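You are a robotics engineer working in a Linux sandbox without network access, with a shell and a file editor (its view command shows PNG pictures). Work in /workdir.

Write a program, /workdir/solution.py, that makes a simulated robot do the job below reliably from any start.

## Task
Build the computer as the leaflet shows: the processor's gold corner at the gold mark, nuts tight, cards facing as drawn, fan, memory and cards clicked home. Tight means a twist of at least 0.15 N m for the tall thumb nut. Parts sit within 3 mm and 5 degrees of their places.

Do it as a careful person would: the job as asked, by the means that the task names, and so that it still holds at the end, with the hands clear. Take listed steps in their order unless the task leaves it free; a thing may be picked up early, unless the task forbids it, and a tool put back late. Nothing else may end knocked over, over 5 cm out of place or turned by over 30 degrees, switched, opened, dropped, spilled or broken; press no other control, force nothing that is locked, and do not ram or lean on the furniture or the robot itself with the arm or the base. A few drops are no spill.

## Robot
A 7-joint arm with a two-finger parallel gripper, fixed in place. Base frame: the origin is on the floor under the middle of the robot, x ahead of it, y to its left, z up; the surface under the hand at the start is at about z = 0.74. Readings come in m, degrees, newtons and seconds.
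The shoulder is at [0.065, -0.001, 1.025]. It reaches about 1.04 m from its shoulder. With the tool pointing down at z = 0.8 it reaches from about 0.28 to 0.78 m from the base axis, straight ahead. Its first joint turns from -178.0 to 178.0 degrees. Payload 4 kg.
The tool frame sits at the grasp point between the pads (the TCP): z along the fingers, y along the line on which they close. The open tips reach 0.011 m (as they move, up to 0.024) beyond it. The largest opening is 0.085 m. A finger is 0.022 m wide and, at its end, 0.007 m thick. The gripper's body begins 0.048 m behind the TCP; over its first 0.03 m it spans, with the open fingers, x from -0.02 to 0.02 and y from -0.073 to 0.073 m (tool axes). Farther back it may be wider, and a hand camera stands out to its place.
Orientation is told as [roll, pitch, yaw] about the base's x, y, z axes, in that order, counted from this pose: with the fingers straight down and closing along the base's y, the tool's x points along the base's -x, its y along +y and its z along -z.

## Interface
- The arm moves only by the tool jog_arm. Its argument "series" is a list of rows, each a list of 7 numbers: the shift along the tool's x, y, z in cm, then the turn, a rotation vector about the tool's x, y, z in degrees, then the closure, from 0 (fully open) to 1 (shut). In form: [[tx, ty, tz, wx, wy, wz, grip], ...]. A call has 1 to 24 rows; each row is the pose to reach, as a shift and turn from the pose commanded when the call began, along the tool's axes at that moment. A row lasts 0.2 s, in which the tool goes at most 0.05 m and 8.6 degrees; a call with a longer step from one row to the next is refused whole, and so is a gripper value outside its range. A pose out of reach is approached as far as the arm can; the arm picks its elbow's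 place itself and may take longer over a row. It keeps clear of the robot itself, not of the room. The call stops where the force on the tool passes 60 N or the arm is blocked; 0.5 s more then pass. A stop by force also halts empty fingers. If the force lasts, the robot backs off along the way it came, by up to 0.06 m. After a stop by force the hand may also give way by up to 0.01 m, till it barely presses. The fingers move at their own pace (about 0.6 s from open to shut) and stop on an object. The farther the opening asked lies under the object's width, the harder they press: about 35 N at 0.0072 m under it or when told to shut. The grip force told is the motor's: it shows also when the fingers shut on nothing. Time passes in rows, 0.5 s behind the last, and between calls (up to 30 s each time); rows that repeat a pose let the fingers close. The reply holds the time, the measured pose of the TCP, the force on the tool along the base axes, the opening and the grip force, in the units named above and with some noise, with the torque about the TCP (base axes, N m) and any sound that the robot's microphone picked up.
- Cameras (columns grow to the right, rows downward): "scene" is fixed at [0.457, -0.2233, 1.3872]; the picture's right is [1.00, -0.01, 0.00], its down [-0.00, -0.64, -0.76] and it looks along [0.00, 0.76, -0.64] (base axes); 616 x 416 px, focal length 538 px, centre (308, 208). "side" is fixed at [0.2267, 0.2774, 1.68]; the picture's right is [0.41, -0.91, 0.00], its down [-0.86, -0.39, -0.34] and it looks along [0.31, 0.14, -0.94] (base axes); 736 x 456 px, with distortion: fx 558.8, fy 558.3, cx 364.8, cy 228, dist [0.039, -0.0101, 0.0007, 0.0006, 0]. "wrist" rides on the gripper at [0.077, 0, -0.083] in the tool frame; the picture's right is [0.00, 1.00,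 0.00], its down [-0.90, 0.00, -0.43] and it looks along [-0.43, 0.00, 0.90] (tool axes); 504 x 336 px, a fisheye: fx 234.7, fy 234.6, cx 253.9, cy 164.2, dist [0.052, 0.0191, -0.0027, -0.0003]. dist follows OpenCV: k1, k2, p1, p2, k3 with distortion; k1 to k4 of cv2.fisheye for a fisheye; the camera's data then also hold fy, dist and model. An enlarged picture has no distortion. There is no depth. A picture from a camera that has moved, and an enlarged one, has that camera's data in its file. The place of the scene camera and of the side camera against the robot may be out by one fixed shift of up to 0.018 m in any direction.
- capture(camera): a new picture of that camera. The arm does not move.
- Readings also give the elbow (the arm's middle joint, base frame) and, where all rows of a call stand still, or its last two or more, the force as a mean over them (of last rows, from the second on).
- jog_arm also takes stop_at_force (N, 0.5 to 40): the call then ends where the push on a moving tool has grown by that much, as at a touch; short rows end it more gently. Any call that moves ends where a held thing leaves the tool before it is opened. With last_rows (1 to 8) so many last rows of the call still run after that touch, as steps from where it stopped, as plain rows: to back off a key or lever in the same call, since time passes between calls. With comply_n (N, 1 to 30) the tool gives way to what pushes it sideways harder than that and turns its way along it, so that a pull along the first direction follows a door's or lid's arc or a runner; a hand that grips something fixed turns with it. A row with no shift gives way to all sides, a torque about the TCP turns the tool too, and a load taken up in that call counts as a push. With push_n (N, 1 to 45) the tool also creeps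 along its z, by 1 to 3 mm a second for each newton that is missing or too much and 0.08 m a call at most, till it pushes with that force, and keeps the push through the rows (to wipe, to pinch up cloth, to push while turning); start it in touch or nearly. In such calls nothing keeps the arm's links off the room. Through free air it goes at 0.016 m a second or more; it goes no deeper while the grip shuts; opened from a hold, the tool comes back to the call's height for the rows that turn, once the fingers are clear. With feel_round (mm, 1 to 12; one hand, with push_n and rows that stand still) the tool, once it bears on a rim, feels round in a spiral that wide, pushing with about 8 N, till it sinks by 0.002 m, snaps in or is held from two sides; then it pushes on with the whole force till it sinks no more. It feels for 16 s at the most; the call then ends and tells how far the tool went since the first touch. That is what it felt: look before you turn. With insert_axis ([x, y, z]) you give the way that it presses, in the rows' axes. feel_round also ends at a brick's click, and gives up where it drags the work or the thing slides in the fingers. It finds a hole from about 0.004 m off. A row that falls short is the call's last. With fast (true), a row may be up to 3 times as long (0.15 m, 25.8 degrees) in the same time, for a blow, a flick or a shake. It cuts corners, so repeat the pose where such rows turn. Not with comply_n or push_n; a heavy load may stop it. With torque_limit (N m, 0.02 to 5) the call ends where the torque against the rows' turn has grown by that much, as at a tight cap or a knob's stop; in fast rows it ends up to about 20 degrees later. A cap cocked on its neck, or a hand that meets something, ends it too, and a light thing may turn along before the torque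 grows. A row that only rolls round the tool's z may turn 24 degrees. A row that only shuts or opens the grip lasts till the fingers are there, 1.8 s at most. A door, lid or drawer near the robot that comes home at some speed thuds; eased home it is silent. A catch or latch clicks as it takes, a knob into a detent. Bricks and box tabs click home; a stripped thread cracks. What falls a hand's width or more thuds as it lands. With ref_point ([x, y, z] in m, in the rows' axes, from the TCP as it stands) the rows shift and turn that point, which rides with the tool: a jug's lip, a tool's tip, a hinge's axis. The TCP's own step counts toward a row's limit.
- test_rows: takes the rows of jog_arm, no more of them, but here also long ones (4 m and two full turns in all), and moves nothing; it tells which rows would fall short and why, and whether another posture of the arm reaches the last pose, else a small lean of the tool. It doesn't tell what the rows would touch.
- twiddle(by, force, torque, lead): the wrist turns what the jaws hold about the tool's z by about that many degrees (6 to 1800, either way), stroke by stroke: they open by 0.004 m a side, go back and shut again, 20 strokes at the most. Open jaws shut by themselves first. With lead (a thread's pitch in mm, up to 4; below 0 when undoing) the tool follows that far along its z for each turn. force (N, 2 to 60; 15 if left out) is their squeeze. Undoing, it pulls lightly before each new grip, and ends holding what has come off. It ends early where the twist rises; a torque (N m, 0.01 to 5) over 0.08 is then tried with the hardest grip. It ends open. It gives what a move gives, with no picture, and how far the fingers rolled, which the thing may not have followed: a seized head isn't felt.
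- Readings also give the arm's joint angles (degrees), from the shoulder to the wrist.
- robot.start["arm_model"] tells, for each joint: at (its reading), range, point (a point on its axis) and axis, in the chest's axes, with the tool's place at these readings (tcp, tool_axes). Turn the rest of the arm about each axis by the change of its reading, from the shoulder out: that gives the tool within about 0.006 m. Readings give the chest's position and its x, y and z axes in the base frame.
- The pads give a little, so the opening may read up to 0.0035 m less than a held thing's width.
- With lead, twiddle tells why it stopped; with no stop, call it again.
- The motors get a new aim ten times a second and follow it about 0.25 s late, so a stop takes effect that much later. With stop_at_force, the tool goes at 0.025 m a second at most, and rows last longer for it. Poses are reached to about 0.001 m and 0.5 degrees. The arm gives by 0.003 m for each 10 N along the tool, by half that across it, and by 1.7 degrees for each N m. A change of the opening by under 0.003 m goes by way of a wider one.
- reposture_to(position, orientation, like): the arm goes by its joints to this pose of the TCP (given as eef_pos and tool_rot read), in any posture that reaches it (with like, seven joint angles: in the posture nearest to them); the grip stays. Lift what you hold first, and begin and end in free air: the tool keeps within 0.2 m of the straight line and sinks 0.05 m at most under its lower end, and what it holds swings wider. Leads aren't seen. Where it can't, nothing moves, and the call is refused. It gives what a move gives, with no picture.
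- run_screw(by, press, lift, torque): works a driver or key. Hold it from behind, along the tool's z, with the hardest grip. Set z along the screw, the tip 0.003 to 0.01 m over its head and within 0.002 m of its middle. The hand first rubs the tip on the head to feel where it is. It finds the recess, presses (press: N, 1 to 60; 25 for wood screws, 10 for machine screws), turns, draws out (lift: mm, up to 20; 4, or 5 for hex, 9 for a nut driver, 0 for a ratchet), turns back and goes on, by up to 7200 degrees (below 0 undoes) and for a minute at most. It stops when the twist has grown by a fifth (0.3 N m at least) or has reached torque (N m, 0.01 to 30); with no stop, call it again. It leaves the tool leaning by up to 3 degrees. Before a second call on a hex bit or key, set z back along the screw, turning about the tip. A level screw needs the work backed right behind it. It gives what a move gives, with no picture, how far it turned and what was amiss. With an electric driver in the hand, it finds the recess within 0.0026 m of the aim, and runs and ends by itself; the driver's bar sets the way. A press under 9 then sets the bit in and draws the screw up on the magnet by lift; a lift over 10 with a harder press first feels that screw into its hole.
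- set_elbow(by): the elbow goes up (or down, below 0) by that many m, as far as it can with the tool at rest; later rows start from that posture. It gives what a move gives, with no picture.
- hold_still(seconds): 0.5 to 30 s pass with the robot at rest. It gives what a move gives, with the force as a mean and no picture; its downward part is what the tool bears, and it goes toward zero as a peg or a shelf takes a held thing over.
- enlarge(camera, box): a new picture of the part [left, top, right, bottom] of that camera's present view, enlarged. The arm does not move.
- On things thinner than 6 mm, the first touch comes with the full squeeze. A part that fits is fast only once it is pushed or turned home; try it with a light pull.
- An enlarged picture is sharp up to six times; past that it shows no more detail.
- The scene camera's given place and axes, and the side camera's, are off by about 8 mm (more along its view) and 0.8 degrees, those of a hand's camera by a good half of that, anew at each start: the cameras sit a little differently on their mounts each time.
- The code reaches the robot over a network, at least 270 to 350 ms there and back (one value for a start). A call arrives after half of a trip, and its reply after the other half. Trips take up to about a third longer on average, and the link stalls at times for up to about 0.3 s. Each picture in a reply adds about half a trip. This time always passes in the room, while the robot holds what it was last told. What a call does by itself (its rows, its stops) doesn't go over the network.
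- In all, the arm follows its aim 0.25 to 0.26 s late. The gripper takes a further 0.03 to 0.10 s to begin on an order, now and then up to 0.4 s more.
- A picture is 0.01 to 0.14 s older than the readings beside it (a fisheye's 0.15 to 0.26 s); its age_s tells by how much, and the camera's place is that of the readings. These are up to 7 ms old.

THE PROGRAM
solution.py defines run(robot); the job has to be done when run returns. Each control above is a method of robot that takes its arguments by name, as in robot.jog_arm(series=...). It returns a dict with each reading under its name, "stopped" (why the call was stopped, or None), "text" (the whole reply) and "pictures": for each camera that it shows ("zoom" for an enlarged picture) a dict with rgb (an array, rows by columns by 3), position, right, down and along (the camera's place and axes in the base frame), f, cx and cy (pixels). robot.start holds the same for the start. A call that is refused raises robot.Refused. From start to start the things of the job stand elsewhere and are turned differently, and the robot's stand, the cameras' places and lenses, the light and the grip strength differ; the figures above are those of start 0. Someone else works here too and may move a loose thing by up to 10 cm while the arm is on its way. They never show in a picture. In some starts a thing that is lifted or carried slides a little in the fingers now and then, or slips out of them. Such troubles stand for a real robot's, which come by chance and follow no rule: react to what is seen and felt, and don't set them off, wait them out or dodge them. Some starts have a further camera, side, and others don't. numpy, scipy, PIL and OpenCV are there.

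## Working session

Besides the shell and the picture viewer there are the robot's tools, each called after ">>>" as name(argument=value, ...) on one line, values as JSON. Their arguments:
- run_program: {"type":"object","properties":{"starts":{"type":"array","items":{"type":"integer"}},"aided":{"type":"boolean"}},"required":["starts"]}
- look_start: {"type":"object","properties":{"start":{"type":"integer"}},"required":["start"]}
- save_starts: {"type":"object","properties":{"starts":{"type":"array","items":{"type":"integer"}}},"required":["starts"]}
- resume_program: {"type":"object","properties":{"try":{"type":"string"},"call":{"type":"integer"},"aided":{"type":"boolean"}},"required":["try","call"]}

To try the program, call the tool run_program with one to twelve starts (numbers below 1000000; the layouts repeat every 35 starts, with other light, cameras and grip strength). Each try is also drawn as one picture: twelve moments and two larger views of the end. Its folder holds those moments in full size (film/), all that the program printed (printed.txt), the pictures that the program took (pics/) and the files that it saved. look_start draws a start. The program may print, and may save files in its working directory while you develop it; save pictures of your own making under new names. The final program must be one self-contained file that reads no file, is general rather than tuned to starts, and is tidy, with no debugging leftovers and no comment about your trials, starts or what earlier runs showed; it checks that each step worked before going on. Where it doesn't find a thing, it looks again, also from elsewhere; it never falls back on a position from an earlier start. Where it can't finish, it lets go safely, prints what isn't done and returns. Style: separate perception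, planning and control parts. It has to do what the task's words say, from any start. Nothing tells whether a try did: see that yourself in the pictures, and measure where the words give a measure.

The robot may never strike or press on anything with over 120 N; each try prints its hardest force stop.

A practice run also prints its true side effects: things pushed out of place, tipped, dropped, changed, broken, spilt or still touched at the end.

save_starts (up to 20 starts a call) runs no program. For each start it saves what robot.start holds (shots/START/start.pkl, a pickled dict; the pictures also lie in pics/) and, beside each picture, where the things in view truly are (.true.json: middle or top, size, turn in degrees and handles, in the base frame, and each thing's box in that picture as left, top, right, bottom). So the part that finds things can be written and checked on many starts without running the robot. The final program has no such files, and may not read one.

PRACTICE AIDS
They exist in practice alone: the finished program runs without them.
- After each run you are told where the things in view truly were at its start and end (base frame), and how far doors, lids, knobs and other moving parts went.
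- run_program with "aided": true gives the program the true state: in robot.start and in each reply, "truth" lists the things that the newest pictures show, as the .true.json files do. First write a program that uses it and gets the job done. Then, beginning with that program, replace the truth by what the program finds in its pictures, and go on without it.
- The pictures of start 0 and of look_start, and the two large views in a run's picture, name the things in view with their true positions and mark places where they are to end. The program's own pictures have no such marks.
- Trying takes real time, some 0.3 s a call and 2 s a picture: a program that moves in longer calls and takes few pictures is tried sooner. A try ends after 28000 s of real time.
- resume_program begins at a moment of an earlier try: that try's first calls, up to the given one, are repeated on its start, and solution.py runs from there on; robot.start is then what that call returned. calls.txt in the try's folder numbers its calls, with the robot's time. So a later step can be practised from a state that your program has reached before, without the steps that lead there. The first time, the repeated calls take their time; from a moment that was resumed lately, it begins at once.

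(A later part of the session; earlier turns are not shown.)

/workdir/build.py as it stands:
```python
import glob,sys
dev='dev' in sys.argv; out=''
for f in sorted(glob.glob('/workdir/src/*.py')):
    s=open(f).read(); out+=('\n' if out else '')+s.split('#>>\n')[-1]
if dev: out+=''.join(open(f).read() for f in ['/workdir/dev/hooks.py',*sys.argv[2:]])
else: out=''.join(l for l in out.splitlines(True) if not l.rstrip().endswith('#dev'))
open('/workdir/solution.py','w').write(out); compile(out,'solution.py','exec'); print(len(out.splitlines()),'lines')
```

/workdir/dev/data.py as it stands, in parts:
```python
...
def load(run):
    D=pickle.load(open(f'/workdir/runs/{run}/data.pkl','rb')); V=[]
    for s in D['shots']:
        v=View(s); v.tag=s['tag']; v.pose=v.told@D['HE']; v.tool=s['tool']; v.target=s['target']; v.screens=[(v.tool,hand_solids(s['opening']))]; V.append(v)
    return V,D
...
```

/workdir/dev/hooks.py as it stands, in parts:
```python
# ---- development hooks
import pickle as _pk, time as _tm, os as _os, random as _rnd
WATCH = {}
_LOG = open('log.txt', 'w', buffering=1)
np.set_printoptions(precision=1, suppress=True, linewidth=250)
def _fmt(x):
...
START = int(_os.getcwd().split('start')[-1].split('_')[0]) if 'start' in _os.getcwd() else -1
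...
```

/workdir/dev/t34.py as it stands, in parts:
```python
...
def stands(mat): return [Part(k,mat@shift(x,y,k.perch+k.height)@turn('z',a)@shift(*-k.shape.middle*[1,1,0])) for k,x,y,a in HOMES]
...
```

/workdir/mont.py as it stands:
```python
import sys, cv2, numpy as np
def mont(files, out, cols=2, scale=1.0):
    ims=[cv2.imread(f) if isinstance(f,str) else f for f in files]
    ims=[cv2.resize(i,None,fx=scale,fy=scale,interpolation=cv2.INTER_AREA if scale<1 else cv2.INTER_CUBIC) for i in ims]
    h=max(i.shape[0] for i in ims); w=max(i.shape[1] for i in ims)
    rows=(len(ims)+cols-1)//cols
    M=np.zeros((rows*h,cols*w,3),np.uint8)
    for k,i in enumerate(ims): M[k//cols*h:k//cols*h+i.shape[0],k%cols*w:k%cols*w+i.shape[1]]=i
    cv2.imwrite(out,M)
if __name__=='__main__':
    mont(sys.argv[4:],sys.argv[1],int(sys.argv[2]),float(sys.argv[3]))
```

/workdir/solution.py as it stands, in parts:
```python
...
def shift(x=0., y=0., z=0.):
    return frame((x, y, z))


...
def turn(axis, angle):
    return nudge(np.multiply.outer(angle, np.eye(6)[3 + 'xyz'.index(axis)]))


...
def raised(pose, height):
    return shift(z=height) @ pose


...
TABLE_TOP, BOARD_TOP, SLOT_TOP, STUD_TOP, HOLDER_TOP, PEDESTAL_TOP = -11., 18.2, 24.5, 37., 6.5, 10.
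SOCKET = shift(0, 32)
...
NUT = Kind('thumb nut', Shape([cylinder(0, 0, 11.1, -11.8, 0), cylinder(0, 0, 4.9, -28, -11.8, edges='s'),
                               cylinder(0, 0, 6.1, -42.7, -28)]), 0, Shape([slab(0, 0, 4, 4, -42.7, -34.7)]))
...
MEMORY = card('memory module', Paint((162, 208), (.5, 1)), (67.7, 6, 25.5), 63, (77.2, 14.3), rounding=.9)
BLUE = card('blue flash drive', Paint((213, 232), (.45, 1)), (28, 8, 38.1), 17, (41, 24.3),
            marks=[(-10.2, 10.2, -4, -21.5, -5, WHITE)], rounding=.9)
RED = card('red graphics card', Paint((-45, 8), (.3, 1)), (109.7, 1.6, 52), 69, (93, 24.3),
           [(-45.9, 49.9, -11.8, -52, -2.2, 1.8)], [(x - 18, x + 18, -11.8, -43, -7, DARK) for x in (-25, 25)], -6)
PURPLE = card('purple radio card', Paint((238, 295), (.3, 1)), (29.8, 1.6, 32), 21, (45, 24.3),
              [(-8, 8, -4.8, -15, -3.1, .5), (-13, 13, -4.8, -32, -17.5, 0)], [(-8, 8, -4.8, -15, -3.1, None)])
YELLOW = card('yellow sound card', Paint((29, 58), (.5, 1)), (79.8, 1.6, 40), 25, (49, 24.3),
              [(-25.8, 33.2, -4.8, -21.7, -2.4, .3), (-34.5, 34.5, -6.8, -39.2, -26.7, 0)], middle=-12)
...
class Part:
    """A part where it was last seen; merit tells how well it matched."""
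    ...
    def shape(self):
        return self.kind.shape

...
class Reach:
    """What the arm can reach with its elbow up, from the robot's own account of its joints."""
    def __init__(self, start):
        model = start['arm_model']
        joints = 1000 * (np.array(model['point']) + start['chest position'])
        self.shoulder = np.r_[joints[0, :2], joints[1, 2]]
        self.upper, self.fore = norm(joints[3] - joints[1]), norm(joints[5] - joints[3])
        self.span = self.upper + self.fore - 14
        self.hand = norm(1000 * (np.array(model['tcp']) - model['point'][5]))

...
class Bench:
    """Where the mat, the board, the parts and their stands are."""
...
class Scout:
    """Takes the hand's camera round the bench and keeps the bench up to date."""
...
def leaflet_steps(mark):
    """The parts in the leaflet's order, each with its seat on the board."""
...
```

```bash
cd /workdir; sed -n 150,172p runs/040_start225/calls.txt | tr '\n' '|'; echo; python - <<'E'
import pickle,numpy as np
out='''
import pickle
def _load(f): return pickle.load(open('/workdir/'+f,'rb'))
'''
cal={r:[x.tolist() for x in pickle.load(open(f'/workdir/dev/cal_040_start{r}.pkl','rb'))] for r in (220,225)}
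st={r:{k:pickle.load(open(f'/workdir/shots/{r%35}/start.pkl','rb'))[k] for k in ('arm_model','chest position')} for r in (220,225)}
open('/workdir/exp/res.py','w').write(f'''
CAL = {cal!r}
ST = {st!r}
LIMIT = 1e5
_ri = Reach.__init__
Reach.__init__ = lambda self, start: _ri(self, start if 'arm_model' in start else ST[START])
HOMES=[(MEMORY,x,65,90) for x in (145,182,219,256)]+[(RED,196,-28.4,0),(YELLOW,187,-88,0),(BLUE,220,-150,0),(PURPLE,135,-152,0)]
def find_board(self, spin):
    B, self.eye.correction, self.eye.gains = map(np.array, CAL[START]); b = self.bench = Bench(B)
    b.stands = [Part(k,B@shift(x,y,k.perch+k.height)@turn('z',a)@shift(*-k.shape.middle*[1,1,0])) for k,x,y,a in HOMES]
    done = {{220: 11, 225: 3}}[START]
    for k, s in leaflet_steps(raised(SOCKET, BOARD_TOP))[:done]: b.parts.append(Part(k, B @ s, seated=True, fast=True))
    if START == 220:
        b.parts += [replace(s) for s in b.stands[5:]]
        b.parts.append(Part(RED, B @ shift(192, -35, 54) @ turn('y', -90) @ shift(*-RED.shape.middle), handled=True))
        self.arm.clicks = 5
    else:
        b.parts += [replace(s) for s in b.stands]
        for xy in ((322, 506), (453, 589)): b.parts.append(Part(NUT, shift(*xy, 751 + 42.7)))
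        b.parts.append(Part(NUT, B @ shift(0, 40, 110), merit=0, handled=True))
    return raised(SOCKET, BOARD_TOP)
Scout.find_board = find_board
Scout.survey = lambda self, wanted: None
def choose(steps): return steps[11:] if START == 220 else steps[3:4]
''')
E
grep -c array exp/res.py; python build.py dev exp/res.py; python -c "
import re;s=open('/workdir/solution.py').read(); print(s[s.index('ST = '):][:300])"
```

```text
150 520.0 s jog_arm|151 523.9 s jog_arm|152 524.3 s enlarge|153 528.5 s jog_arm|154 528.9 s enlarge|155 533.1 s jog_arm|156 533.5 s enlarge|157 535.5 s jog_arm|158 535.8 s enlarge|159 540.1 s jog_arm|160 540.4 s enlarge|161 544.6 s jog_arm|162 545.0 s enlarge|163 548.2 s jog_arm|164 548.6 s enlarge|165 552.8 s jog_arm|166 553.2 s enlarge|167 557.4 s jog_arm|168 557.9 s enlarge|169 561.8 s jog_arm|170 562.2 s enlarge|171 566.4 s jog_arm|172 566.9 s enlarge|
1
1993 lines
ST = 85.3


def tip_depth(opening):
    """How far the finger tips reach beyond the tool's point."""
    return np.interp(opening, [0, 8.6, 21, 34, 42, 51, 68, 85], [24.3, 24.6, 24.4, 23.5, 22.6, 20.9, 17.1, 11.1])


@cache
def hand_shape(opening):
    """The hand with its camera, which is the last 
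```

```bash
cd /workdir; python - <<'E'
import glob,os
for r,ns in ((225,(174,183,187)),(220,(629,634,637))):
    run=f'runs/040_start{r}'; P=sorted(int(os.path.basename(f).split('_')[0]) for f in glob.glob(run+'/pics/*_zoom.png')); C=[l.split()[0] for l in open(run+'/calls.txt') if 'enlarge' in l]
    print(r,len(P),len(C),[(n,C[P.index(n)]) for n in ns])
E
grep "^ST = " exp/res.py | cut -c1-200; grep -n array exp/res.py | cut -c1-120
```

```text
225 188 188 [(174, '144'), (183, '152'), (187, '156')]
220 250 250 [(629, '576'), (634, '580'), (637, '583')]
ST = {220: {'arm_model': {'at': [120.74, -41.07, 78.07, 94.29, 40.19, 94.47, 137.39], 'range': [[-175.0, 175.0], [-126.0, 126.0], [-175.0, 175.0], [2.0, 145.0], [-175.0, 175.0], [-117.0, 117.0], [-175
9:    B, self.eye.correction, self.eye.gains = map(np.array, CAL[START]); b = self.bench = Bench(B)
```

>>> resume_program(try="040_start225", call=156)

```text
start 225: the program ran to its end; ended at 977 s after 123 calls; force stops 0; side effects: none; picture: runs/041_start225/film.png
truly, at the start (base frame, m): main board middle [0.52, 0.371, 0.769], turned -45.0 degrees; processor middle [0.36, 0.318, 0.764], turned -41.0 degrees; heat sink middle [0.283, 0.417, 0.766], turned -48.0 degrees; tall thumb nut middle [0.322, 0.506, 0.772], turned -45.0 degrees; tall thumb nut middle [0.384, 0.494, 0.772], turned 39.0 degrees; tall thumb nut middle [0.453, 0.589, 0.772], turned 14.0 degrees; tall thumb nut middle [0.435, 0.481, 0.772], turned -141.0 degrees; orange fan middle [0.422, 0.253, 0.758], turned -40.0 degrees; memory module middle [0.668, 0.315, 0.767], turned -45.0 degrees; memory module middle [0.694, 0.289, 0.767], turned -45.0 degrees; memory module middle [0.72, 0.263, 0.767], turned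 -45.0 degrees; memory module middle [0.747, 0.236, 0.767], turned -45.0 degrees; red graphics card middle [0.638, 0.213, 0.78], turned -45.0 degrees; blue flash drive middle [0.569, 0.11, 0.773], turned -45.0 degrees; yellow sound card middle [0.59, 0.177, 0.774], turned -45.0 degrees; purple radio card middle [0.508, 0.168, 0.77], turned -45.0 degrees
truly, at the end (base frame, m): main board middle [0.52, 0.371, 0.769], turned -45.0 degrees; processor middle [0.543, 0.394, 0.774], turned -45.0 degrees; heat sink middle [0.543, 0.394, 0.793], turned -45.0 degrees; tall thumb nut middle [0.322, 0.506, 0.772], turned -45.0 degrees; tall thumb nut middle [0.593, 0.394, 0.802], turned -50.0 degrees; tall thumb nut middle [0.453, 0.589, 0.772], turned 14.0 degrees; tall thumb nut middle [0.491, 0.394, 0.802], turned -173.0 degrees; orange fan middle [0.422, 0.253, 0.758], turned -40.0 degrees; memory module middle [0.668, 0.315, 0.767], turned -45.0 degrees; memory module middle [0.694, 0.289, 0.767], turned -45.0 degrees; memory module middle [0.72, 0.263, 0.767], turned -45.0 degrees; memory module middle [0.747, 0.236, 0.767], turned -45.0 degrees; red graphics card middle [0.638, 0.213, 0.78], turned -45.0 degrees; blue flash drive middle [0.569, 0.11, 0.773], turned -45.0 degrees; yellow sound card middle [0.59, 0.177, 0.774], turned -45.0 degrees; purple radio card middle [0.508, 0.168, 0.77], turned -45.0 degrees
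time 977.0 calls 123 cpu 26
The computer is built.
```

>>> resume_program(try="040_start220", call=580)

```text
start 220: the program ran to its end; ended at 2628 s after 277 calls; force stops 0; side effects: none; picture: runs/042_start220/film.png
truly, at the start (base frame, m): main board middle [0.441, 0.355, 0.769], turned -43.0 degrees; processor middle [0.284, 0.297, 0.764], turned -39.0 degrees; heat sink middle [0.202, 0.393, 0.766], turned -46.0 degrees; tall thumb nut middle [0.238, 0.482, 0.772], turned -43.0 degrees; tall thumb nut middle [0.282, 0.442, 0.772], turned -43.0 degrees; tall thumb nut middle [0.306, 0.561, 0.772], turned 70.0 degrees; tall thumb nut middle [0.344, 0.505, 0.772], turned -8.0 degrees; orange fan middle [0.348, 0.233, 0.758], turned -38.0 degrees; memory module middle [0.591, 0.305, 0.767], turned -43.0 degrees; memory module middle [0.618, 0.279, 0.767], turned -43.0 degrees; memory module middle [0.645, 0.254, 0.767], turned -43.0 degrees; memory module middle [0.673, 0.229, 0.767], turned -43.0 degrees; red graphics card middle [0.565, 0.201, 0.78], turned -43.0 degrees; blue flash drive middle [0.5, 0.096, 0.773], turned -43.0 degrees; yellow sound card middle [0.518, 0.164, 0.774], turned -43.0 degrees; purple radio card middle [0.436, 0.152, 0.77], turned -43.0 degrees
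truly, at the end (base frame, m): main board middle [0.441, 0.355, 0.769], turned -43.0 degrees; processor middle [0.463, 0.379, 0.774], turned -43.0 degrees; heat sink middle [0.463, 0.379, 0.793], turned -43.0 degrees; tall thumb nut middle [0.465, 0.328, 0.802], turned -58.0 degrees; tall thumb nut middle [0.514, 0.381, 0.802], turned -70.0 degrees; tall thumb nut middle [0.461, 0.43, 0.802], turned 52.0 degrees; tall thumb nut middle [0.412, 0.377, 0.802], turned -39.0 degrees; orange fan middle [0.463, 0.379, 0.812], turned -43.0 degrees; memory module middle [0.415, 0.424, 0.786], turned -42.0 degrees; memory module middle [0.397, 0.44, 0.786], turned -43.0 degrees; memory module middle [0.511, 0.334, 0.786], turned -43.0 degrees; memory module middle [0.529, 0.318, 0.786], turned -43.0 degrees; red graphics card middle [0.386, 0.346, 0.798], turned -43.0 degrees; blue flash drive middle [0.464, 0.282, 0.791], turned -43.0 degrees; yellow sound card middle [0.353, 0.334, 0.792], turned -43.0 degrees; purple radio card middle [0.439, 0.256, 0.788], turned -43.0 degrees
time 2628.1 calls 277 cpu 105
The computer is built.
```

```bash
cd /workdir; grep -h "==\|plan\|SETBACK\|heard\|measure\|seek\|twiddle" runs/041_start225/log.txt runs/042_start220/log.txt | cut -c1-170; python build.py; grep -n "note(\|WATCH\|#dev\|check(part\|practice\|watch(\|CAL\b" solution.py; awk 'length>120' solution.py | wc -l; cp solution.py dev/final_043.py; cp -r src dev/src_043
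```

```text
[1 0s] == thumb nut
[7 545s] seek thumb nut [ 1.8 20.6] 0.25 92.76
[13 558s] measure thumb nut 0.29 [-5.5 -0.6  1.7] 91.30 31.13
[13 558s] seek thumb nut [-1.3 40. ] 0.27 92.25
[19 572s] measure thumb nut 0.29 [0.3 0.5 1.8] 93.29 31.05
[19 572s] seek thumb nut [ 4.8 22.2] 0.21 88.07
[25 586s] measure thumb nut 0.22 [0.2 7.5 5.4] 92.20 38.32
[61 660s] seek thumb nut [-171.5   18.6] 0.37 79.80
[67 681s] measure thumb nut 0.50 [ 0.2 -0.2  0.2] 79.79 -11.54
[73 694s] plan 0 lean 34.79 45.00 to [-191.6 -131.9] 0.00 area 87.00
[93 749s] measure thumb nut 0.80 [0.6 0.2 0.5] 0.14 0.53
[93 749s] plan 3 lean 0.00 0.00 to [36. 68.] 0.00 area 85.00
[106 841s] twiddle [0.5 0.3 2.6] 179.59 910.00 None
[109 913s] twiddle [0.1 0.3 0.7] 179.33 910.00 None
[112 955s] twiddle [ 0.3  0.6 -0.9] 179.64 342.00 the twist at the wrist rose to the torque asked for
[1 0s] == red graphics card
[7 1974s] measure red graphics card 0.78 [ 0.  -0.5  0.3] 89.95 25.78
[7 1974s] plan 0 lean 55.30 35.00 to [-34. -38.] 0.00 area 448.00
[22 2019s]   heard snap
[34 2039s] == blue flash drive
[40 2052s] measure blue flash drive 0.77 [-0.4  0.3 -0.9] 1.69 0.60
[40 2052s] plan 0 lean 0.00 0.00 to [ 66.2 -37.8] 0.00 area 442.00
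[53 2086s]   heard snap
[68 2110s] == yellow sound card
[74 2123s] measure yellow sound card 0.86 [-14.9 -16.7 -17.1] 103.83 -15.60
[80 2135s] measure yellow sound card 0.87 [-0.1 -0.1 -0.1] 103.41 -15.74
[80 2135s] plan 2 lean 19.77 75.00 to [170.  -22.9] 90.00 area 4.50
[100 2194s] measure yellow sound card 0.35 [-2.6 -2.1 -0.3] 91.73 18.61
[106 2206s] seek yellow sound card [190.8 -24.4] 0.18 90.22
[112 2219s] measure yellow sound card 0.37 [1.7 0.2 0.3] 91.68 18.67
[112 2219s] seek yellow sound card [86.3 40.5] 0.10 97.04
[148 2291s] seek yellow sound card [191.8 -23. ] 0.45 91.52
[154 2315s] measure yellow sound card 0.35 [-0.  -0.1 -0.1] 91.77 18.59
[154 2315s] seek yellow sound card [ 13.5 154.1] 0.22 129.83
[160 2337s] measure yellow sound card 0.12 [ -8.3 -30.2  11.5] 9.81 5.56
[160 2337s] seek yellow sound card [-390.8 -161.1] 0.04 0.00
[202 2431s] seek yellow sound card [191.8 -23.1] 0.40 91.80
[208 2456s] measure yellow sound card 0.36 [-0.   0.2 -0.1] 91.69 18.44
[208 2456s] seek yellow sound card [355.1 196.5] 0.46 72.16
[214 2479s] measure yellow sound card 0.00 [ 6.5  6.  10.5] 91.32 18.89
[214 2479s] seek yellow sound card [-67.4  72.5] 0.08 89.69
[214 2479s] plan 0 lean 56.79 35.00 to [-49.5 -72.1] 0.00 area 183.00
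[229 2531s]   heard snap
[241 2551s] == purple radio card
[247 2564s] measure purple radio card 0.70 [-0.1 -0.2 -0. ] 0.22 1.50
[247 2564s] plan 0 lean 0.00 0.00 to [ 66.3 -72.2] 0.00 area 336.00
[261 2600s]   heard snap
1893 lines
0
```

>>> run_program(starts=[230,231,232,233,234,235,236,237,238,239], aided=false)

```text
start 230: the program ran to its end; ended at 2223 s after 727 calls; force stops 0; side effects: none; picture: runs/043_start230/film.png
truly, at the start (base frame, m): main board middle [0.413, 0.407, 0.769], turned -45.0 degrees; processor middle [0.254, 0.354, 0.764], turned -41.0 degrees; heat sink middle [0.177, 0.453, 0.766], turned -48.0 degrees; tall thumb nut middle [0.29, 0.546, 0.772], turned 7.0 degrees; tall thumb nut middle [0.279, 0.466, 0.772], turned 116.0 degrees; tall thumb nut middle [0.3, 0.606, 0.772], turned -146.0 degrees; tall thumb nut middle [0.349, 0.562, 0.772], turned -143.0 degrees; orange fan middle [0.316, 0.288, 0.758], turned -40.0 degrees; memory module middle [0.562, 0.35, 0.767], turned -45.0 degrees; memory module middle [0.588, 0.324, 0.767], turned -45.0 degrees; memory module middle [0.614, 0.298, 0.767], turned -45.0 degrees; memory module middle [0.641, 0.272, 0.767], turned -45.0 degrees; red graphics card middle [0.532, 0.248, 0.78], turned -45.0 degrees; blue flash drive middle [0.463, 0.145, 0.773], turned -45.0 degrees; yellow sound card middle [0.484, 0.212, 0.774], turned -45.0 degrees; purple radio card middle [0.402, 0.204, 0.77], turned -45.0 degrees
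truly, at the end (base frame, m): main board middle [0.414, 0.407, 0.769], turned -45.0 degrees; processor middle [0.436, 0.429, 0.774], turned -45.0 degrees; heat sink middle [0.436, 0.428, 0.793], turned -45.0 degrees; tall thumb nut middle [0.436, 0.378, 0.802], turned -25.0 degrees; tall thumb nut middle [0.385, 0.429, 0.802], turned 86.0 degrees; tall thumb nut middle [0.436, 0.48, 0.802], turned -22.0 degrees; tall thumb nut middle [0.487, 0.429, 0.802], turned -168.0 degrees; orange fan middle [0.436, 0.428, 0.812], turned -45.0 degrees; memory module middle [0.39, 0.476, 0.786], turned -45.0 degrees; memory module middle [0.373, 0.493, 0.786], turned -45.0 degrees; memory module middle [0.483, 0.383, 0.786], turned -45.0 degrees; memory module middle [0.5, 0.366, 0.786], turned -45.0 degrees; red graphics card middle [0.359, 0.4, 0.798], turned -45.0 degrees; blue flash drive middle [0.434, 0.333, 0.791], turned -45.0 degrees; yellow sound card middle [0.325, 0.389, 0.792], turned -45.0 degrees; purple radio card middle [0.408, 0.308, 0.788], turned -45.0 degrees
Setback with the processor: the processor does not show in its place.
Setback with the thumb nut: the thumb nut has moved.
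The computer is built.

start 231: the program ran to its end; ended at 1924 s after 580 calls; force stops 0; side effects: none; picture: runs/043_start231/film.png
truly, at the start (base frame, m): main board middle [0.518, 0.359, 0.769], turned -47.0 degrees; processor middle [0.357, 0.311, 0.764], turned -43.0 degrees; heat sink middle [0.282, 0.413, 0.766], turned -50.0 degrees; tall thumb nut middle [0.324, 0.5, 0.772], turned -47.0 degrees; tall thumb nut middle [0.365, 0.456, 0.772], turned -47.0 degrees; tall thumb nut middle [0.375, 0.576, 0.772], turned 95.0 degrees; tall thumb nut middle [0.474, 0.516, 0.772], turned -81.0 degrees; orange fan middle [0.416, 0.243, 0.758], turned -42.0 degrees; memory module middle [0.664, 0.297, 0.767], turned -47.0 degrees; memory module middle [0.689, 0.27, 0.767], turned -47.0 degrees; memory module middle [0.715, 0.243, 0.767], turned -47.0 degrees; memory module middle [0.74, 0.216, 0.767], turned -47.0 degrees; red graphics card middle [0.631, 0.196, 0.78], turned -47.0 degrees; blue flash drive middle [0.558, 0.095, 0.773], turned -47.0 degrees; yellow sound card middle [0.581, 0.162, 0.774], turned -47.0 degrees; purple radio card middle [0.499, 0.156, 0.77], turned -47.0 degrees
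truly, at the end (base frame, m): main board middle [0.517, 0.358, 0.769], turned -46.0 degrees; processor middle [0.541, 0.38, 0.774], turned -46.0 degrees; heat sink middle [0.541, 0.38, 0.793], turned -46.0 degrees; tall thumb nut middle [0.539, 0.329, 0.802], turned -75.0 degrees; tall thumb nut middle [0.591, 0.379, 0.802], turned -77.0 degrees; tall thumb nut middle [0.541, 0.431, 0.802], turned 67.0 degrees; tall thumb nut middle [0.489, 0.382, 0.802], turned -110.0 degrees; orange fan middle [0.541, 0.38, 0.812], turned -46.0 degrees; memory module middle [0.495, 0.428, 0.786], turned -46.0 degrees; memory module middle [0.478, 0.446, 0.786], turned -47.0 degrees; memory module middle [0.586, 0.333, 0.787], turned -46.0 degrees; memory module middle [0.602, 0.315, 0.786], turned -46.0 degrees; red graphics card middle [0.462, 0.353, 0.798], turned -47.0 degrees; blue flash drive middle [0.535, 0.284, 0.791], turned -46.0 degrees; yellow sound card middle [0.428, 0.343, 0.792], turned -46.0 degrees; purple radio card middle [0.509, 0.259, 0.788], turned -46.0 degrees
The computer is built.

start 232: the program ran to its end; ended at 2179 s after 682 calls; force stops 0; side effects: none; picture: runs/043_start232/film.png
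truly, at the start (base frame, m): main board middle [0.413, 0.407, 0.769], turned -45.0 degrees; processor middle [0.254, 0.354, 0.764], turned -41.0 degrees; heat sink middle [0.177, 0.453, 0.766], turned -48.0 degrees; tall thumb nut middle [0.283, 0.558, 0.772], turned 122.0 degrees; tall thumb nut middle [0.258, 0.499, 0.772], turned -45.0 degrees; tall thumb nut middle [0.302, 0.605, 0.772], turned 87.0 degrees; tall thumb nut middle [0.358, 0.57, 0.772], turned 46.0 degrees; orange fan middle [0.316, 0.288, 0.758], turned -40.0 degrees; memory module middle [0.562, 0.35, 0.767], turned -45.0 degrees; memory module middle [0.588, 0.324, 0.767], turned -45.0 degrees; memory module middle [0.614, 0.298, 0.767], turned -45.0 degrees; memory module middle [0.641, 0.272, 0.767], turned -45.0 degrees; red graphics card middle [0.532, 0.248, 0.78], turned -45.0 degrees; blue flash drive middle [0.463, 0.145, 0.773], turned -45.0 degrees; yellow sound card middle [0.484, 0.212, 0.774], turned -45.0 degrees; purple radio card middle [0.402, 0.204, 0.77], turned -45.0 degrees
truly, at the end (base frame, m): main board middle [0.414, 0.407, 0.769], turned -45.0 degrees; processor middle [0.437, 0.43, 0.774], turned -45.0 degrees; heat sink middle [0.437, 0.43, 0.793], turned -45.0 degrees; tall thumb nut middle [0.436, 0.379, 0.802], turned 4.0 degrees; tall thumb nut middle [0.487, 0.429, 0.802], turned -73.0 degrees; tall thumb nut middle [0.437, 0.481, 0.802], turned 59.0 degrees; tall thumb nut middle [0.386, 0.43, 0.802], turned 15.0 degrees; orange fan middle [0.437, 0.43, 0.812], turned -45.0 degrees; memory module middle [0.39, 0.477, 0.786], turned -45.0 degrees; memory module middle [0.373, 0.494, 0.786], turned -45.0 degrees; memory module middle [0.483, 0.383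, 0.786], turned -45.0 degrees; memory module middle [0.5, 0.366, 0.786], turned -45.0 degrees; red graphics card middle [0.359, 0.401, 0.798], turned -45.0 degrees; blue flash drive middle [0.434, 0.333, 0.791], turned -45.0 degrees; yellow sound card middle [0.325, 0.39, 0.792], turned -45.0 degrees; purple radio card middle [0.408, 0.308, 0.788], turned -45.0 degrees
Setback with the thumb nut: the thumb nut has moved.
The computer is built.

start 233: the program ran to its end; ended at 1929 s after 563 calls; force stops 0; side effects: none; picture: runs/043_start233/film.png
truly, at the start (base frame, m): main board middle [0.555, 0.336, 0.769], turned -45.0 degrees; processor middle [0.396, 0.283, 0.764], turned -41.0 degrees; heat sink middle [0.329, 0.582, 0.761], turned -158.0 degrees; tall thumb nut middle [0.36, 0.48, 0.772], turned 171.0 degrees; tall thumb nut middle [0.399, 0.428, 0.772], turned -45.0 degrees; tall thumb nut middle [0.433, 0.493, 0.772], turned 73.0 degrees; tall thumb nut middle [0.512, 0.521, 0.772], turned 132.0 degrees; orange fan middle [0.457, 0.217, 0.758], turned -40.0 degrees; memory module middle [0.703, 0.28, 0.767], turned -45.0 degrees; memory module middle [0.73, 0.253, 0.767], turned -45.0 degrees; memory module middle [0.756, 0.227, 0.767], turned -45.0 degrees; memory module middle [0.782, 0.201, 0.767], turned -45.0 degrees; red graphics card middle [0.673, 0.177, 0.78], turned -45.0 degrees; blue flash drive middle [0.605, 0.074, 0.773], turned -45.0 degrees; yellow sound card middle [0.625, 0.142, 0.774], turned -45.0 degrees; purple radio card middle [0.543, 0.133, 0.77], turned -45.0 degrees
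truly, at the end (base frame, m): main board middle [0.555, 0.336, 0.769], turned -45.0 degrees; processor middle [0.578, 0.358, 0.774], turned -45.0 degrees; heat sink middle [0.579, 0.359, 0.793], turned 135.0 degrees; tall thumb nut middle [0.578, 0.41, 0.802], turned 142.0 degrees; tall thumb nut middle [0.527, 0.359, 0.802], turned -71.0 degrees; tall thumb nut middle [0.578, 0.308, 0.802], turned 44.0 degrees; tall thumb nut middle [0.629, 0.358, 0.802], turned 102.0 degrees; orange fan middle [0.579, 0.359, 0.812], turned -45.0 degrees; memory module middle [0.532, 0.406, 0.786], turned -45.0 degrees; memory module middle [0.515, 0.423, 0.785], turned -45.0 degrees; memory module middle [0.625, 0.312, 0.786], turned -45.0 degrees; memory module middle [0.641, 0.295, 0.786], turned -45.0 degrees; red graphics card middle [0.5, 0.329, 0.798], turned -45.0 degrees; blue flash drive middle [0.575, 0.263, 0.792], turned -45.0 degrees; yellow sound card middle [0.467, 0.319, 0.792], turned -45.0 degrees; purple radio card middle [0.549, 0.237, 0.788], turned -45.0 degrees
The computer is built.

start 234: the program ran to its end; ended at 2335 s after 751 calls; force stops 0; side effects: none; picture: runs/043_start234/film.png
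truly, at the start (base frame, m): main board middle [0.524, 0.354, 0.769], turned -45.0 degrees; processor middle [0.365, 0.3, 0.764], turned -41.0 degrees; heat sink middle [0.287, 0.399, 0.766], turned -48.0 degrees; tall thumb nut middle [0.237, 0.542, 0.761], turned 147.0 degrees; tall thumb nut middle [0.383, 0.427, 0.772], turned 78.0 degrees; tall thumb nut middle [0.331, 0.545, 0.772], turned 74.0 degrees; tall thumb nut middle [0.452, 0.558, 0.772], turned -162.0 degrees; orange fan middle [0.427, 0.235, 0.758], turned -40.0 degrees; memory module middle [0.673, 0.298, 0.767], turned -45.0 degrees; memory module middle [0.699, 0.272, 0.767], turned -45.0 degrees; memory module middle [0.725, 0.245, 0.767], turned -45.0 degrees; memory module middle [0.752, 0.219, 0.767], turned -45.0 degrees; red graphics card middle [0.643, 0.195, 0.78], turned -45.0 degrees; blue flash drive middle [0.575, 0.092, 0.773], turned -45.0 degrees; yellow sound card middle [0.595, 0.159, 0.774], turned -45.0 degrees; purple radio card middle [0.513, 0.151, 0.77], turned -45.0 degrees
truly, at the end (base frame, m): main board middle [0.524, 0.353, 0.769], turned -45.0 degrees; processor middle [0.547, 0.376, 0.774], turned -45.0 degrees; heat sink middle [0.547, 0.376, 0.793], turned -45.0 degrees; tall thumb nut middle [0.547, 0.427, 0.802], turned 124.0 degrees; tall thumb nut middle [0.496, 0.376, 0.802], turned 49.0 degrees; tall thumb nut middle [0.547, 0.325, 0.802], turned -108.0 degrees; tall thumb nut middle [0.598, 0.376, 0.802], turned 176.0 degrees; orange fan middle [0.547, 0.376, 0.812], turned -45.0 degrees; memory module middle [0.501, 0.423, 0.786], turned -45.0 degrees; memory module middle [0.484, 0.44, 0.786], turned -45.0 degrees; memory module middle [0.594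, 0.33, 0.786], turned -45.0 degrees; memory module middle [0.611, 0.313, 0.786], turned -45.0 degrees; red graphics card middle [0.469, 0.347, 0.798], turned -45.0 degrees; blue flash drive middle [0.544, 0.28, 0.791], turned -45.0 degrees; yellow sound card middle [0.436, 0.336, 0.792], turned -44.0 degrees; purple radio card middle [0.519, 0.254, 0.788], turned -45.0 degrees
Setback with the thumb nut: the thumb nut has moved.
The computer is built.

start 235: the program ran to its end; ended at 2188 s after 692 calls; force stops 0; side effects: none; picture: runs/043_start235/film.png
truly, at the start (base frame, m): main board middle [0.405, 0.328, 0.769], turned -45.0 degrees; processor middle [0.247, 0.274, 0.764], turned -41.0 degrees; heat sink middle [0.119, 0.506, 0.761], turned -73.0 degrees; tall thumb nut middle [0.235, 0.506, 0.772], turned 2.0 degrees; tall thumb nut middle [0.303, 0.419, 0.772], turned 40.0 degrees; tall thumb nut middle [0.285, 0.519, 0.772], turned -121.0 degrees; tall thumb nut middle [0.348, 0.515, 0.772], turned 121.0 degrees; orange fan middle [0.309, 0.208, 0.758], turned -40.0 degrees; memory module middle [0.554, 0.272, 0.767], turned -45.0 degrees; memory module middle [0.581, 0.246, 0.767], turned -45.0 degrees; memory module middle [0.607, 0.22, 0.767], turned -45.0 degrees; memory module middle [0.633, 0.194, 0.767], turned -45.0 degrees; red graphics card middle [0.525, 0.17, 0.78], turned -45.0 degrees; blue flash drive middle [0.457, 0.066, 0.773], turned -45.0 degrees; yellow sound card middle [0.477, 0.134, 0.774], turned -45.0 degrees; purple radio card middle [0.395, 0.125, 0.77], turned -45.0 degrees
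truly, at the end (base frame, m): main board middle [0.406, 0.327, 0.769], turned -45.0 degrees; processor middle [0.428, 0.35, 0.774], turned -44.0 degrees; heat sink middle [0.428, 0.351, 0.793], turned -45.0 degrees; tall thumb nut middle [0.428, 0.401, 0.802], turned 144.0 degrees; tall thumb nut middle [0.377, 0.35, 0.802], turned -64.0 degrees; tall thumb nut middle [0.428, 0.299, 0.802], turned -153.0 degrees; tall thumb nut middle [0.479, 0.35, 0.802], turned 94.0 degrees; orange fan middle [0.428, 0.351, 0.812], turned -45.0 degrees; memory module middle [0.381, 0.397, 0.786], turned -44.0 degrees; memory module middle [0.364, 0.414, 0.786], turned -45.0 degrees; memory module middle [0.475, 0.304, 0.786], turned -45.0 degrees; memory module middle [0.492, 0.287, 0.786], turned -45.0 degrees; red graphics card middle [0.351, 0.32, 0.798], turned -45.0 degrees; blue flash drive middle [0.426, 0.254, 0.791], turned -44.0 degrees; yellow sound card middle [0.317, 0.309, 0.792], turned -45.0 degrees; purple radio card middle [0.401, 0.228, 0.788], turned -45.0 degrees
Setback with the thumb nut: the thumb nut has moved.
The computer is built.

start 236: the program ran to its end; ended at 1910 s after 571 calls; force stops 0; side effects: none; picture: runs/043_start236/film.png
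truly, at the start (base frame, m): main board middle [0.444, 0.352, 0.769], turned -46.0 degrees; processor middle [0.284, 0.303, 0.764], turned -42.0 degrees; heat sink middle [0.208, 0.404, 0.766], turned -49.0 degrees; tall thumb nut middle [0.28, 0.497, 0.772], turned 61.0 degrees; tall thumb nut middle [0.323, 0.446, 0.772], turned -46.0 degrees; tall thumb nut middle [0.212, 0.65, 0.749], turned 2.0 degrees; tall thumb nut middle [0.36, 0.516, 0.772], turned -10.0 degrees; orange fan middle [0.344, 0.236, 0.758], turned -41.0 degrees; memory module middle [0.591, 0.292, 0.767], turned -46.0 degrees; memory module middle [0.617, 0.266, 0.767], turned -46.0 degrees; memory module middle [0.642, 0.239, 0.767], turned -46.0 degrees; memory module middle [0.668, 0.212, 0.767], turned -46.0 degrees; red graphics card middle [0.559, 0.191, 0.78], turned -46.0 degrees; blue flash drive middle [0.487, 0.09, 0.773], turned -46.0 degrees; yellow sound card middle [0.509, 0.156, 0.774], turned -46.0 degrees; purple radio card middle [0.427, 0.15, 0.77], turned -46.0 degrees
truly, at the end (base frame, m): main board middle [0.444, 0.352, 0.769], turned -46.0 degrees; processor middle [0.467, 0.374, 0.774], turned -46.0 degrees; heat sink middle [0.468, 0.374, 0.793], turned -47.0 degrees; tall thumb nut middle [0.466, 0.323, 0.802], turned 33.0 degrees; tall thumb nut middle [0.416, 0.375, 0.802], turned -74.0 degrees; tall thumb nut middle [0.468, 0.425, 0.802], turned -114.0 degrees; tall thumb nut middle [0.518, 0.373, 0.802], turned -41.0 degrees; orange fan middle [0.468, 0.374, 0.812], turned -46.0 degrees; memory module middle [0.422, 0.422, 0.786], turned -46.0 degrees; memory module middle [0.405, 0.439, 0.786], turned -46.0 degrees; memory module middle [0.513,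 0.326, 0.786], turned -46.0 degrees; memory module middle [0.529, 0.309, 0.786], turned -47.0 degrees; red graphics card middle [0.389, 0.346, 0.798], turned -47.0 degrees; blue flash drive middle [0.462, 0.278, 0.791], turned -46.0 degrees; yellow sound card middle [0.355, 0.336, 0.792], turned -46.0 degrees; purple radio card middle [0.436, 0.253, 0.788], turned -46.0 degrees
The computer is built.

start 237: the program ran to its end; ended at 2150 s after 668 calls; force stops 0; side effects: none; picture: runs/043_start237/film.png
truly, at the start (base frame, m): main board middle [0.484, 0.477, 0.769], turned -45.0 degrees; processor middle [0.325, 0.424, 0.764], turned -41.0 degrees; heat sink middle [0.247, 0.523, 0.766], turned -48.0 degrees; tall thumb nut middle [0.294, 0.678, 0.772], turned -45.0 degrees; tall thumb nut middle [0.329, 0.569, 0.772], turned -45.0 degrees; tall thumb nut middle [0.356, 0.699, 0.772], turned 36.0 degrees; tall thumb nut middle [0.408, 0.625, 0.772], turned 29.0 degrees; orange fan middle [0.387, 0.359, 0.758], turned -40.0 degrees; memory module middle [0.633, 0.421, 0.767], turned -45.0 degrees; memory module middle [0.659, 0.395, 0.767], turned -45.0 degrees; memory module middle [0.685, 0.369, 0.767], turned -45.0 degrees; memory module middle [0.711, 0.343, 0.767], turned -45.0 degrees; red graphics card middle [0.603, 0.319, 0.78], turned -45.0 degrees; blue flash drive middle [0.534, 0.216, 0.773], turned -45.0 degrees; yellow sound card middle [0.554, 0.283, 0.774], turned -45.0 degrees; purple radio card middle [0.472, 0.275, 0.77], turned -45.0 degrees
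truly, at the end (base frame, m): main board middle [0.484, 0.477, 0.769], turned -45.0 degrees; processor middle [0.506, 0.5, 0.774], turned -45.0 degrees; heat sink middle [0.507, 0.501, 0.793], turned -45.0 degrees; tall thumb nut middle [0.507, 0.551, 0.802], turned -73.0 degrees; tall thumb nut middle [0.558, 0.5, 0.802], turned -74.0 degrees; tall thumb nut middle [0.507, 0.449, 0.802], turned -9.0 degrees; tall thumb nut middle [0.456, 0.5, 0.802], turned -4.0 degrees; orange fan middle [0.507, 0.501, 0.812], turned -45.0 degrees; memory module middle [0.46, 0.547, 0.786], turned -45.0 degrees; memory module middle [0.444, 0.564, 0.786], turned -45.0 degrees; memory module middle [0.554, 0.454, 0.786], turned -45.0 degrees; memory module middle [0.571, 0.437, 0.787], turned -45.0 degrees; red graphics card middle [0.429, 0.471, 0.798], turned -45.0 degrees; blue flash drive middle [0.504, 0.404, 0.791], turned -45.0 degrees; yellow sound card middle [0.396, 0.46, 0.792], turned -45.0 degrees; purple radio card middle [0.479, 0.378, 0.788], turned -45.0 degrees
Setback with the processor: the fingers did not close on the processor.
The computer is built.

start 238: the program ran to its end; ended at 1993 s after 595 calls; force stops 0; side effects: none; picture: runs/043_start238/film.png
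truly, at the start (base frame, m): main board middle [0.413, 0.407, 0.769], turned -45.0 degrees; processor middle [0.254, 0.354, 0.764], turned -41.0 degrees; heat sink middle [0.196, 0.639, 0.761], turned -137.0 degrees; tall thumb nut middle [0.282, 0.596, 0.772], turned -155.0 degrees; tall thumb nut middle [0.258, 0.499, 0.772], turned -45.0 degrees; tall thumb nut middle [0.328, 0.634, 0.772], turned -118.0 degrees; tall thumb nut middle [0.386, 0.587, 0.772], turned -151.0 degrees; orange fan middle [0.316, 0.288, 0.758], turned -40.0 degrees; memory module middle [0.562, 0.35, 0.767], turned -45.0 degrees; memory module middle [0.588, 0.324, 0.767], turned -45.0 degrees; memory module middle [0.614, 0.298, 0.767], turned -45.0 degrees; memory module middle [0.641, 0.272, 0.767], turned -45.0 degrees; red graphics card middle [0.532, 0.248, 0.78], turned -45.0 degrees; blue flash drive middle [0.463, 0.145, 0.773], turned -45.0 degrees; yellow sound card middle [0.484, 0.212, 0.774], turned -45.0 degrees; purple radio card middle [0.402, 0.204, 0.77], turned -45.0 degrees
truly, at the end (base frame, m): main board middle [0.414, 0.406, 0.769], turned -45.0 degrees; processor middle [0.437, 0.429, 0.774], turned -45.0 degrees; heat sink middle [0.437, 0.429, 0.793], turned 135.0 degrees; tall thumb nut middle [0.436, 0.378, 0.802], turned -179.0 degrees; tall thumb nut middle [0.386, 0.429, 0.802], turned -68.0 degrees; tall thumb nut middle [0.437, 0.479, 0.802], turned -142.0 degrees; tall thumb nut middle [0.488, 0.428, 0.802], turned -171.0 degrees; orange fan middle [0.437, 0.429, 0.812], turned -45.0 degrees; memory module middle [0.39, 0.475, 0.786], turned -45.0 degrees; memory module middle [0.374, 0.493, 0.785], turned -45.0 degrees; memory module middle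 [0.483, 0.382, 0.786], turned -46.0 degrees; memory module middle [0.5, 0.365, 0.785], turned -45.0 degrees; red graphics card middle [0.358, 0.399, 0.798], turned -46.0 degrees; blue flash drive middle [0.434, 0.332, 0.792], turned -45.0 degrees; yellow sound card middle [0.325, 0.389, 0.792], turned -45.0 degrees; purple radio card middle [0.408, 0.307, 0.788], turned -45.0 degrees
The computer is built.

start 239: the program ran to its end; ended at 2392 s after 760 calls; force stops 0; side effects: none; picture: runs/043_start239/film.png
truly, at the start (base frame, m): main board middle [0.449, 0.301, 0.769], turned -45.0 degrees; processor middle [0.29, 0.248, 0.764], turned -41.0 degrees; heat sink middle [0.212, 0.347, 0.766], turned -48.0 degrees; tall thumb nut middle [0.185, 0.513, 0.761], turned 127.0 degrees; tall thumb nut middle [0.312, 0.427, 0.772], turned 49.0 degrees; tall thumb nut middle [0.33, 0.564, 0.772], turned -31.0 degrees; tall thumb nut middle [0.383, 0.485, 0.772], turned 172.0 degrees; orange fan middle [0.351, 0.182, 0.758], turned -40.0 degrees; memory module middle [0.597, 0.244, 0.767], turned -45.0 degrees; memory module middle [0.624, 0.218, 0.767], turned -45.0 degrees; memory module middle [0.65, 0.192, 0.767], turned -45.0 degrees; memory module middle [0.676, 0.166, 0.767], turned -45.0 degrees; red graphics card middle [0.567, 0.142, 0.78], turned -45.0 degrees; blue flash drive middle [0.498, 0.039, 0.773], turned -45.0 degrees; yellow sound card middle [0.519, 0.106, 0.774], turned -45.0 degrees; purple radio card middle [0.437, 0.098, 0.77], turned -45.0 degrees
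truly, at the end (base frame, m): main board middle [0.449, 0.3, 0.769], turned -45.0 degrees; processor middle [0.471, 0.324, 0.774], turned -45.0 degrees; heat sink middle [0.471, 0.323, 0.793], turned -45.0 degrees; tall thumb nut middle [0.471, 0.374, 0.802], turned 170.0 degrees; tall thumb nut middle [0.42, 0.323, 0.802], turned 20.0 degrees; tall thumb nut middle [0.471, 0.272, 0.802], turned -40.0 degrees; tall thumb nut middle [0.522, 0.323, 0.802], turned 148.0 degrees; orange fan middle [0.471, 0.323, 0.812], turned -45.0 degrees; memory module middle [0.425, 0.37, 0.786], turned -45.0 degrees; memory module middle [0.408, 0.387, 0.786], turned -45.0 degrees; memory module middle [0.518, 0.277, 0.786], turned -45.0 degrees; memory module middle [0.535, 0.26, 0.786], turned -45.0 degrees; red graphics card middle [0.394, 0.294, 0.798], turned -45.0 degrees; blue flash drive middle [0.469, 0.227, 0.791], turned -45.0 degrees; yellow sound card middle [0.36, 0.283, 0.792], turned -45.0 degrees; purple radio card middle [0.443, 0.202, 0.788], turned -45.0 degrees
Setback with the thumb nut: the thumb nut has moved.
The computer is built.
```

```bash
cd /workdir; cmp solution.py runs/043_start239/solution.py && echo "same as tested"; grep -n "note(\|WATCH\|#dev\|open(\|pickle\|truth" solution.py; grep -n "#" solution.py | grep -v "# ---" | cut -c1-170; ls runs/043_start230/film | tr '\n' ' '; python - <<'E'
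import cv2
from mont import mont
ims=[cv2.imread(f'runs/043_start{s}/film.png')[600:1000,20:620] for s in range(230,240)]
mont(ims,'v/m.png',3,0.8)
E
```

```text
same as tested
209:# The board's frame lies under its middle, x along the card slots and y towards the socket.
210:# A part's frame lies in the middle of its top (the heat sink's: of its plate), a card's front is -y.
231:SLOTS = {  # colour: (x, y, length in x, length in y) of each slot, and its red, green and blue
246:BEHIND_MAT = shift(0, 150, TABLE_TOP) @ turn('x', -17)  # room is left there for the leaflet, which leans back
255:    symmetry: float  # the least turn about z after which it is the same
256:    stand: Shape = None  # what it comes on, in its own frame
257:    contacts: Solid = None  # a card's tongue
324:    fast: bool = False  # it was heard to click or felt to be tight
336:# The hand, in the tool's frame.
427:        self.depth = np.pad(np.full(self.size[::-1] - 4, np.inf, 'f2'), 2)  # how far each pixel sees
642:SURE, LIKELY, POSSIBLE = .45, .38, .28  # merits of a match
956:    origin: np.ndarray  # the point between the pads, in the part's frame; y is the closing line
958:    face: np.ndarray  # points of the faces, in that frame
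959:    bite: float  # how far the tips go beyond the point
960:    spare: float  # how much wider the fingers come
961:    firm: bool  # whether the part can be fitted like this
1008:YIELDS = lattice((-30, 0, -14), (30, 0, 0), 1)  # ways to take less of the part, in the tool's frame
1015:    hover: float  # it is eased in from here
1016:    caught: float = -np.inf  # it is in if it comes to rest below this
1017:    rim: float = np.inf  # or this much lower than nearby
1018:    funnel: float = -np.inf  # below this, a light push may guide it in
1019:    push: float = 0.  # or if this force clicks it home
1020:    thumb: float = 0.  # once it is let go, the finger tips may click it home with this force
1027:# Memory may take more force than the grip passes on; the fan's clips are pried open by a grip that pushes.
1047:    held: np.ndarray  # the part's pose in the tool's frame
1275:        self.clicks = 0  # how many catches were heard to take, less those heard to let go
1540:    TWISTS = [(.25, 2.5), (.25, 0), (.25, -1), (.21, -1), (.19, -1), (.18, -1)]  # N m, and the next grip's height
1544:        self.load = None  # the transfer under way
1545:        self.width = self.squeeze = 0.  # the opening and the force with which its part is held
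1869:                fan.fast = False  # its clips let go at a touch, and that doesn't show
00_0s.png 01_41s.png 02_87s.png 03_167s.png 04_234s.png 05_330s.png 06_753s.png 07_1109s.png 08_1455s.png 09_1701s.png 10_1987s.png 11_2223s.png 
```

View /workdir/v/m.png

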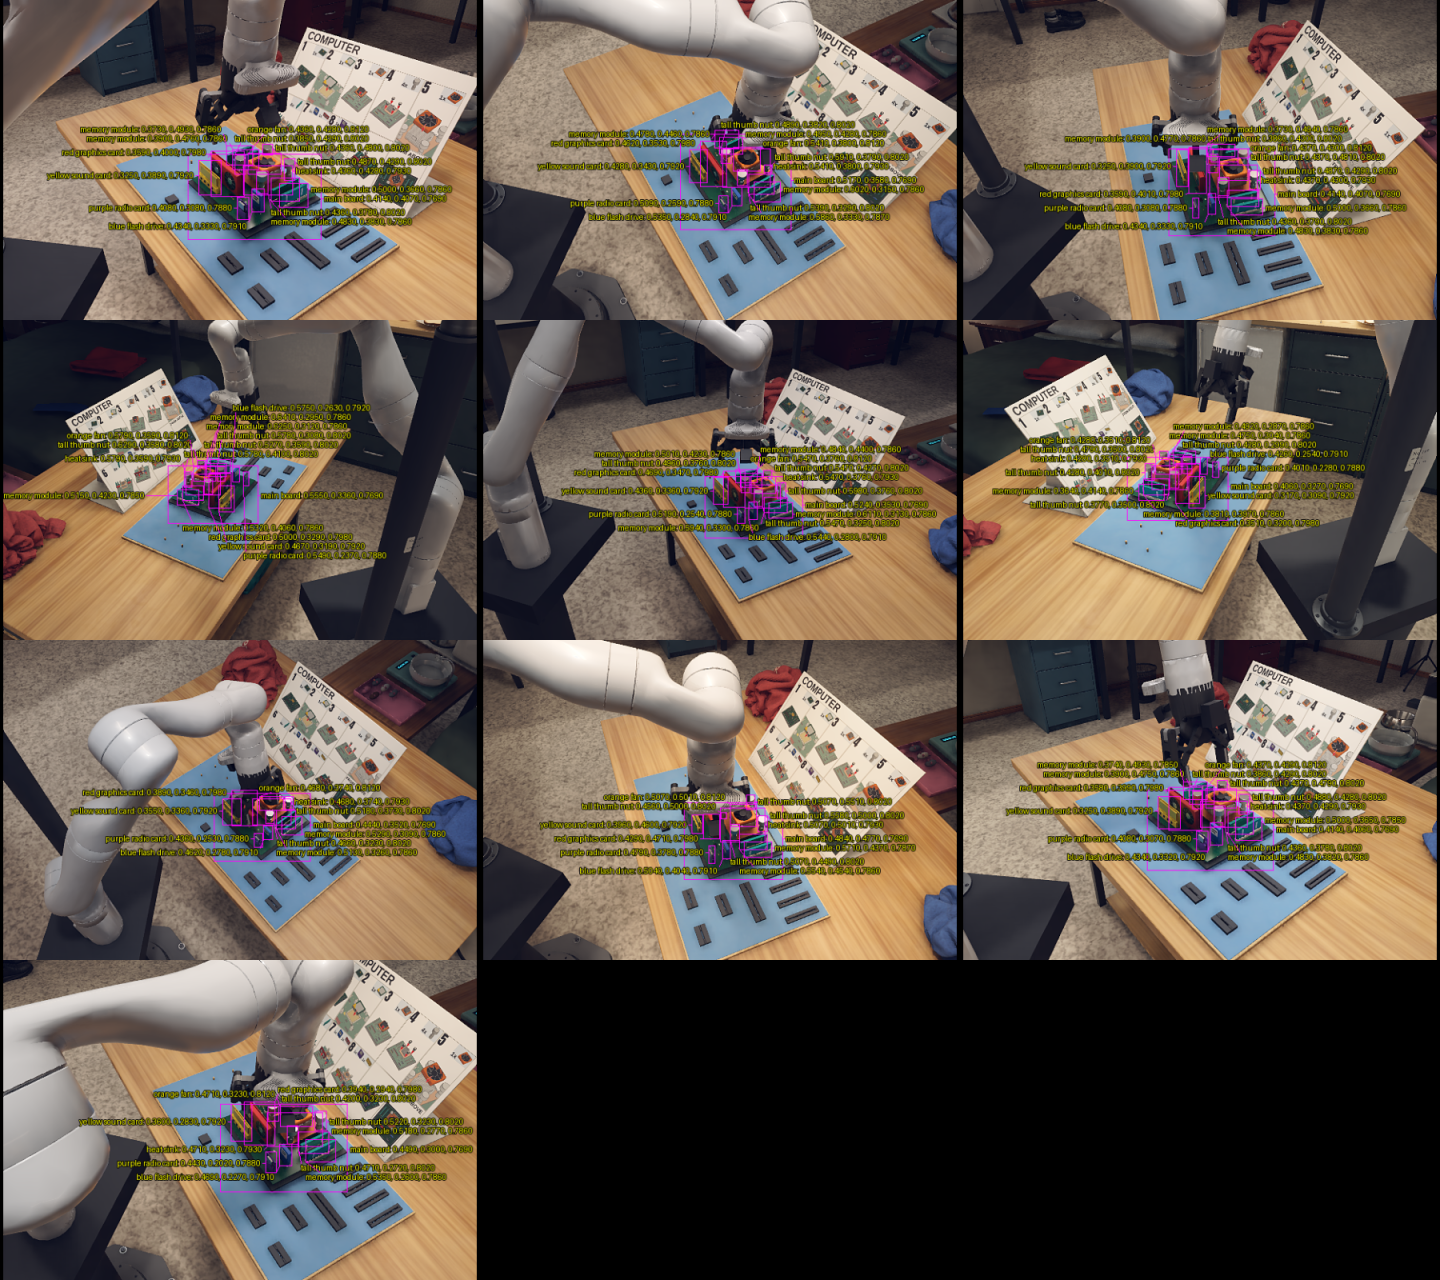

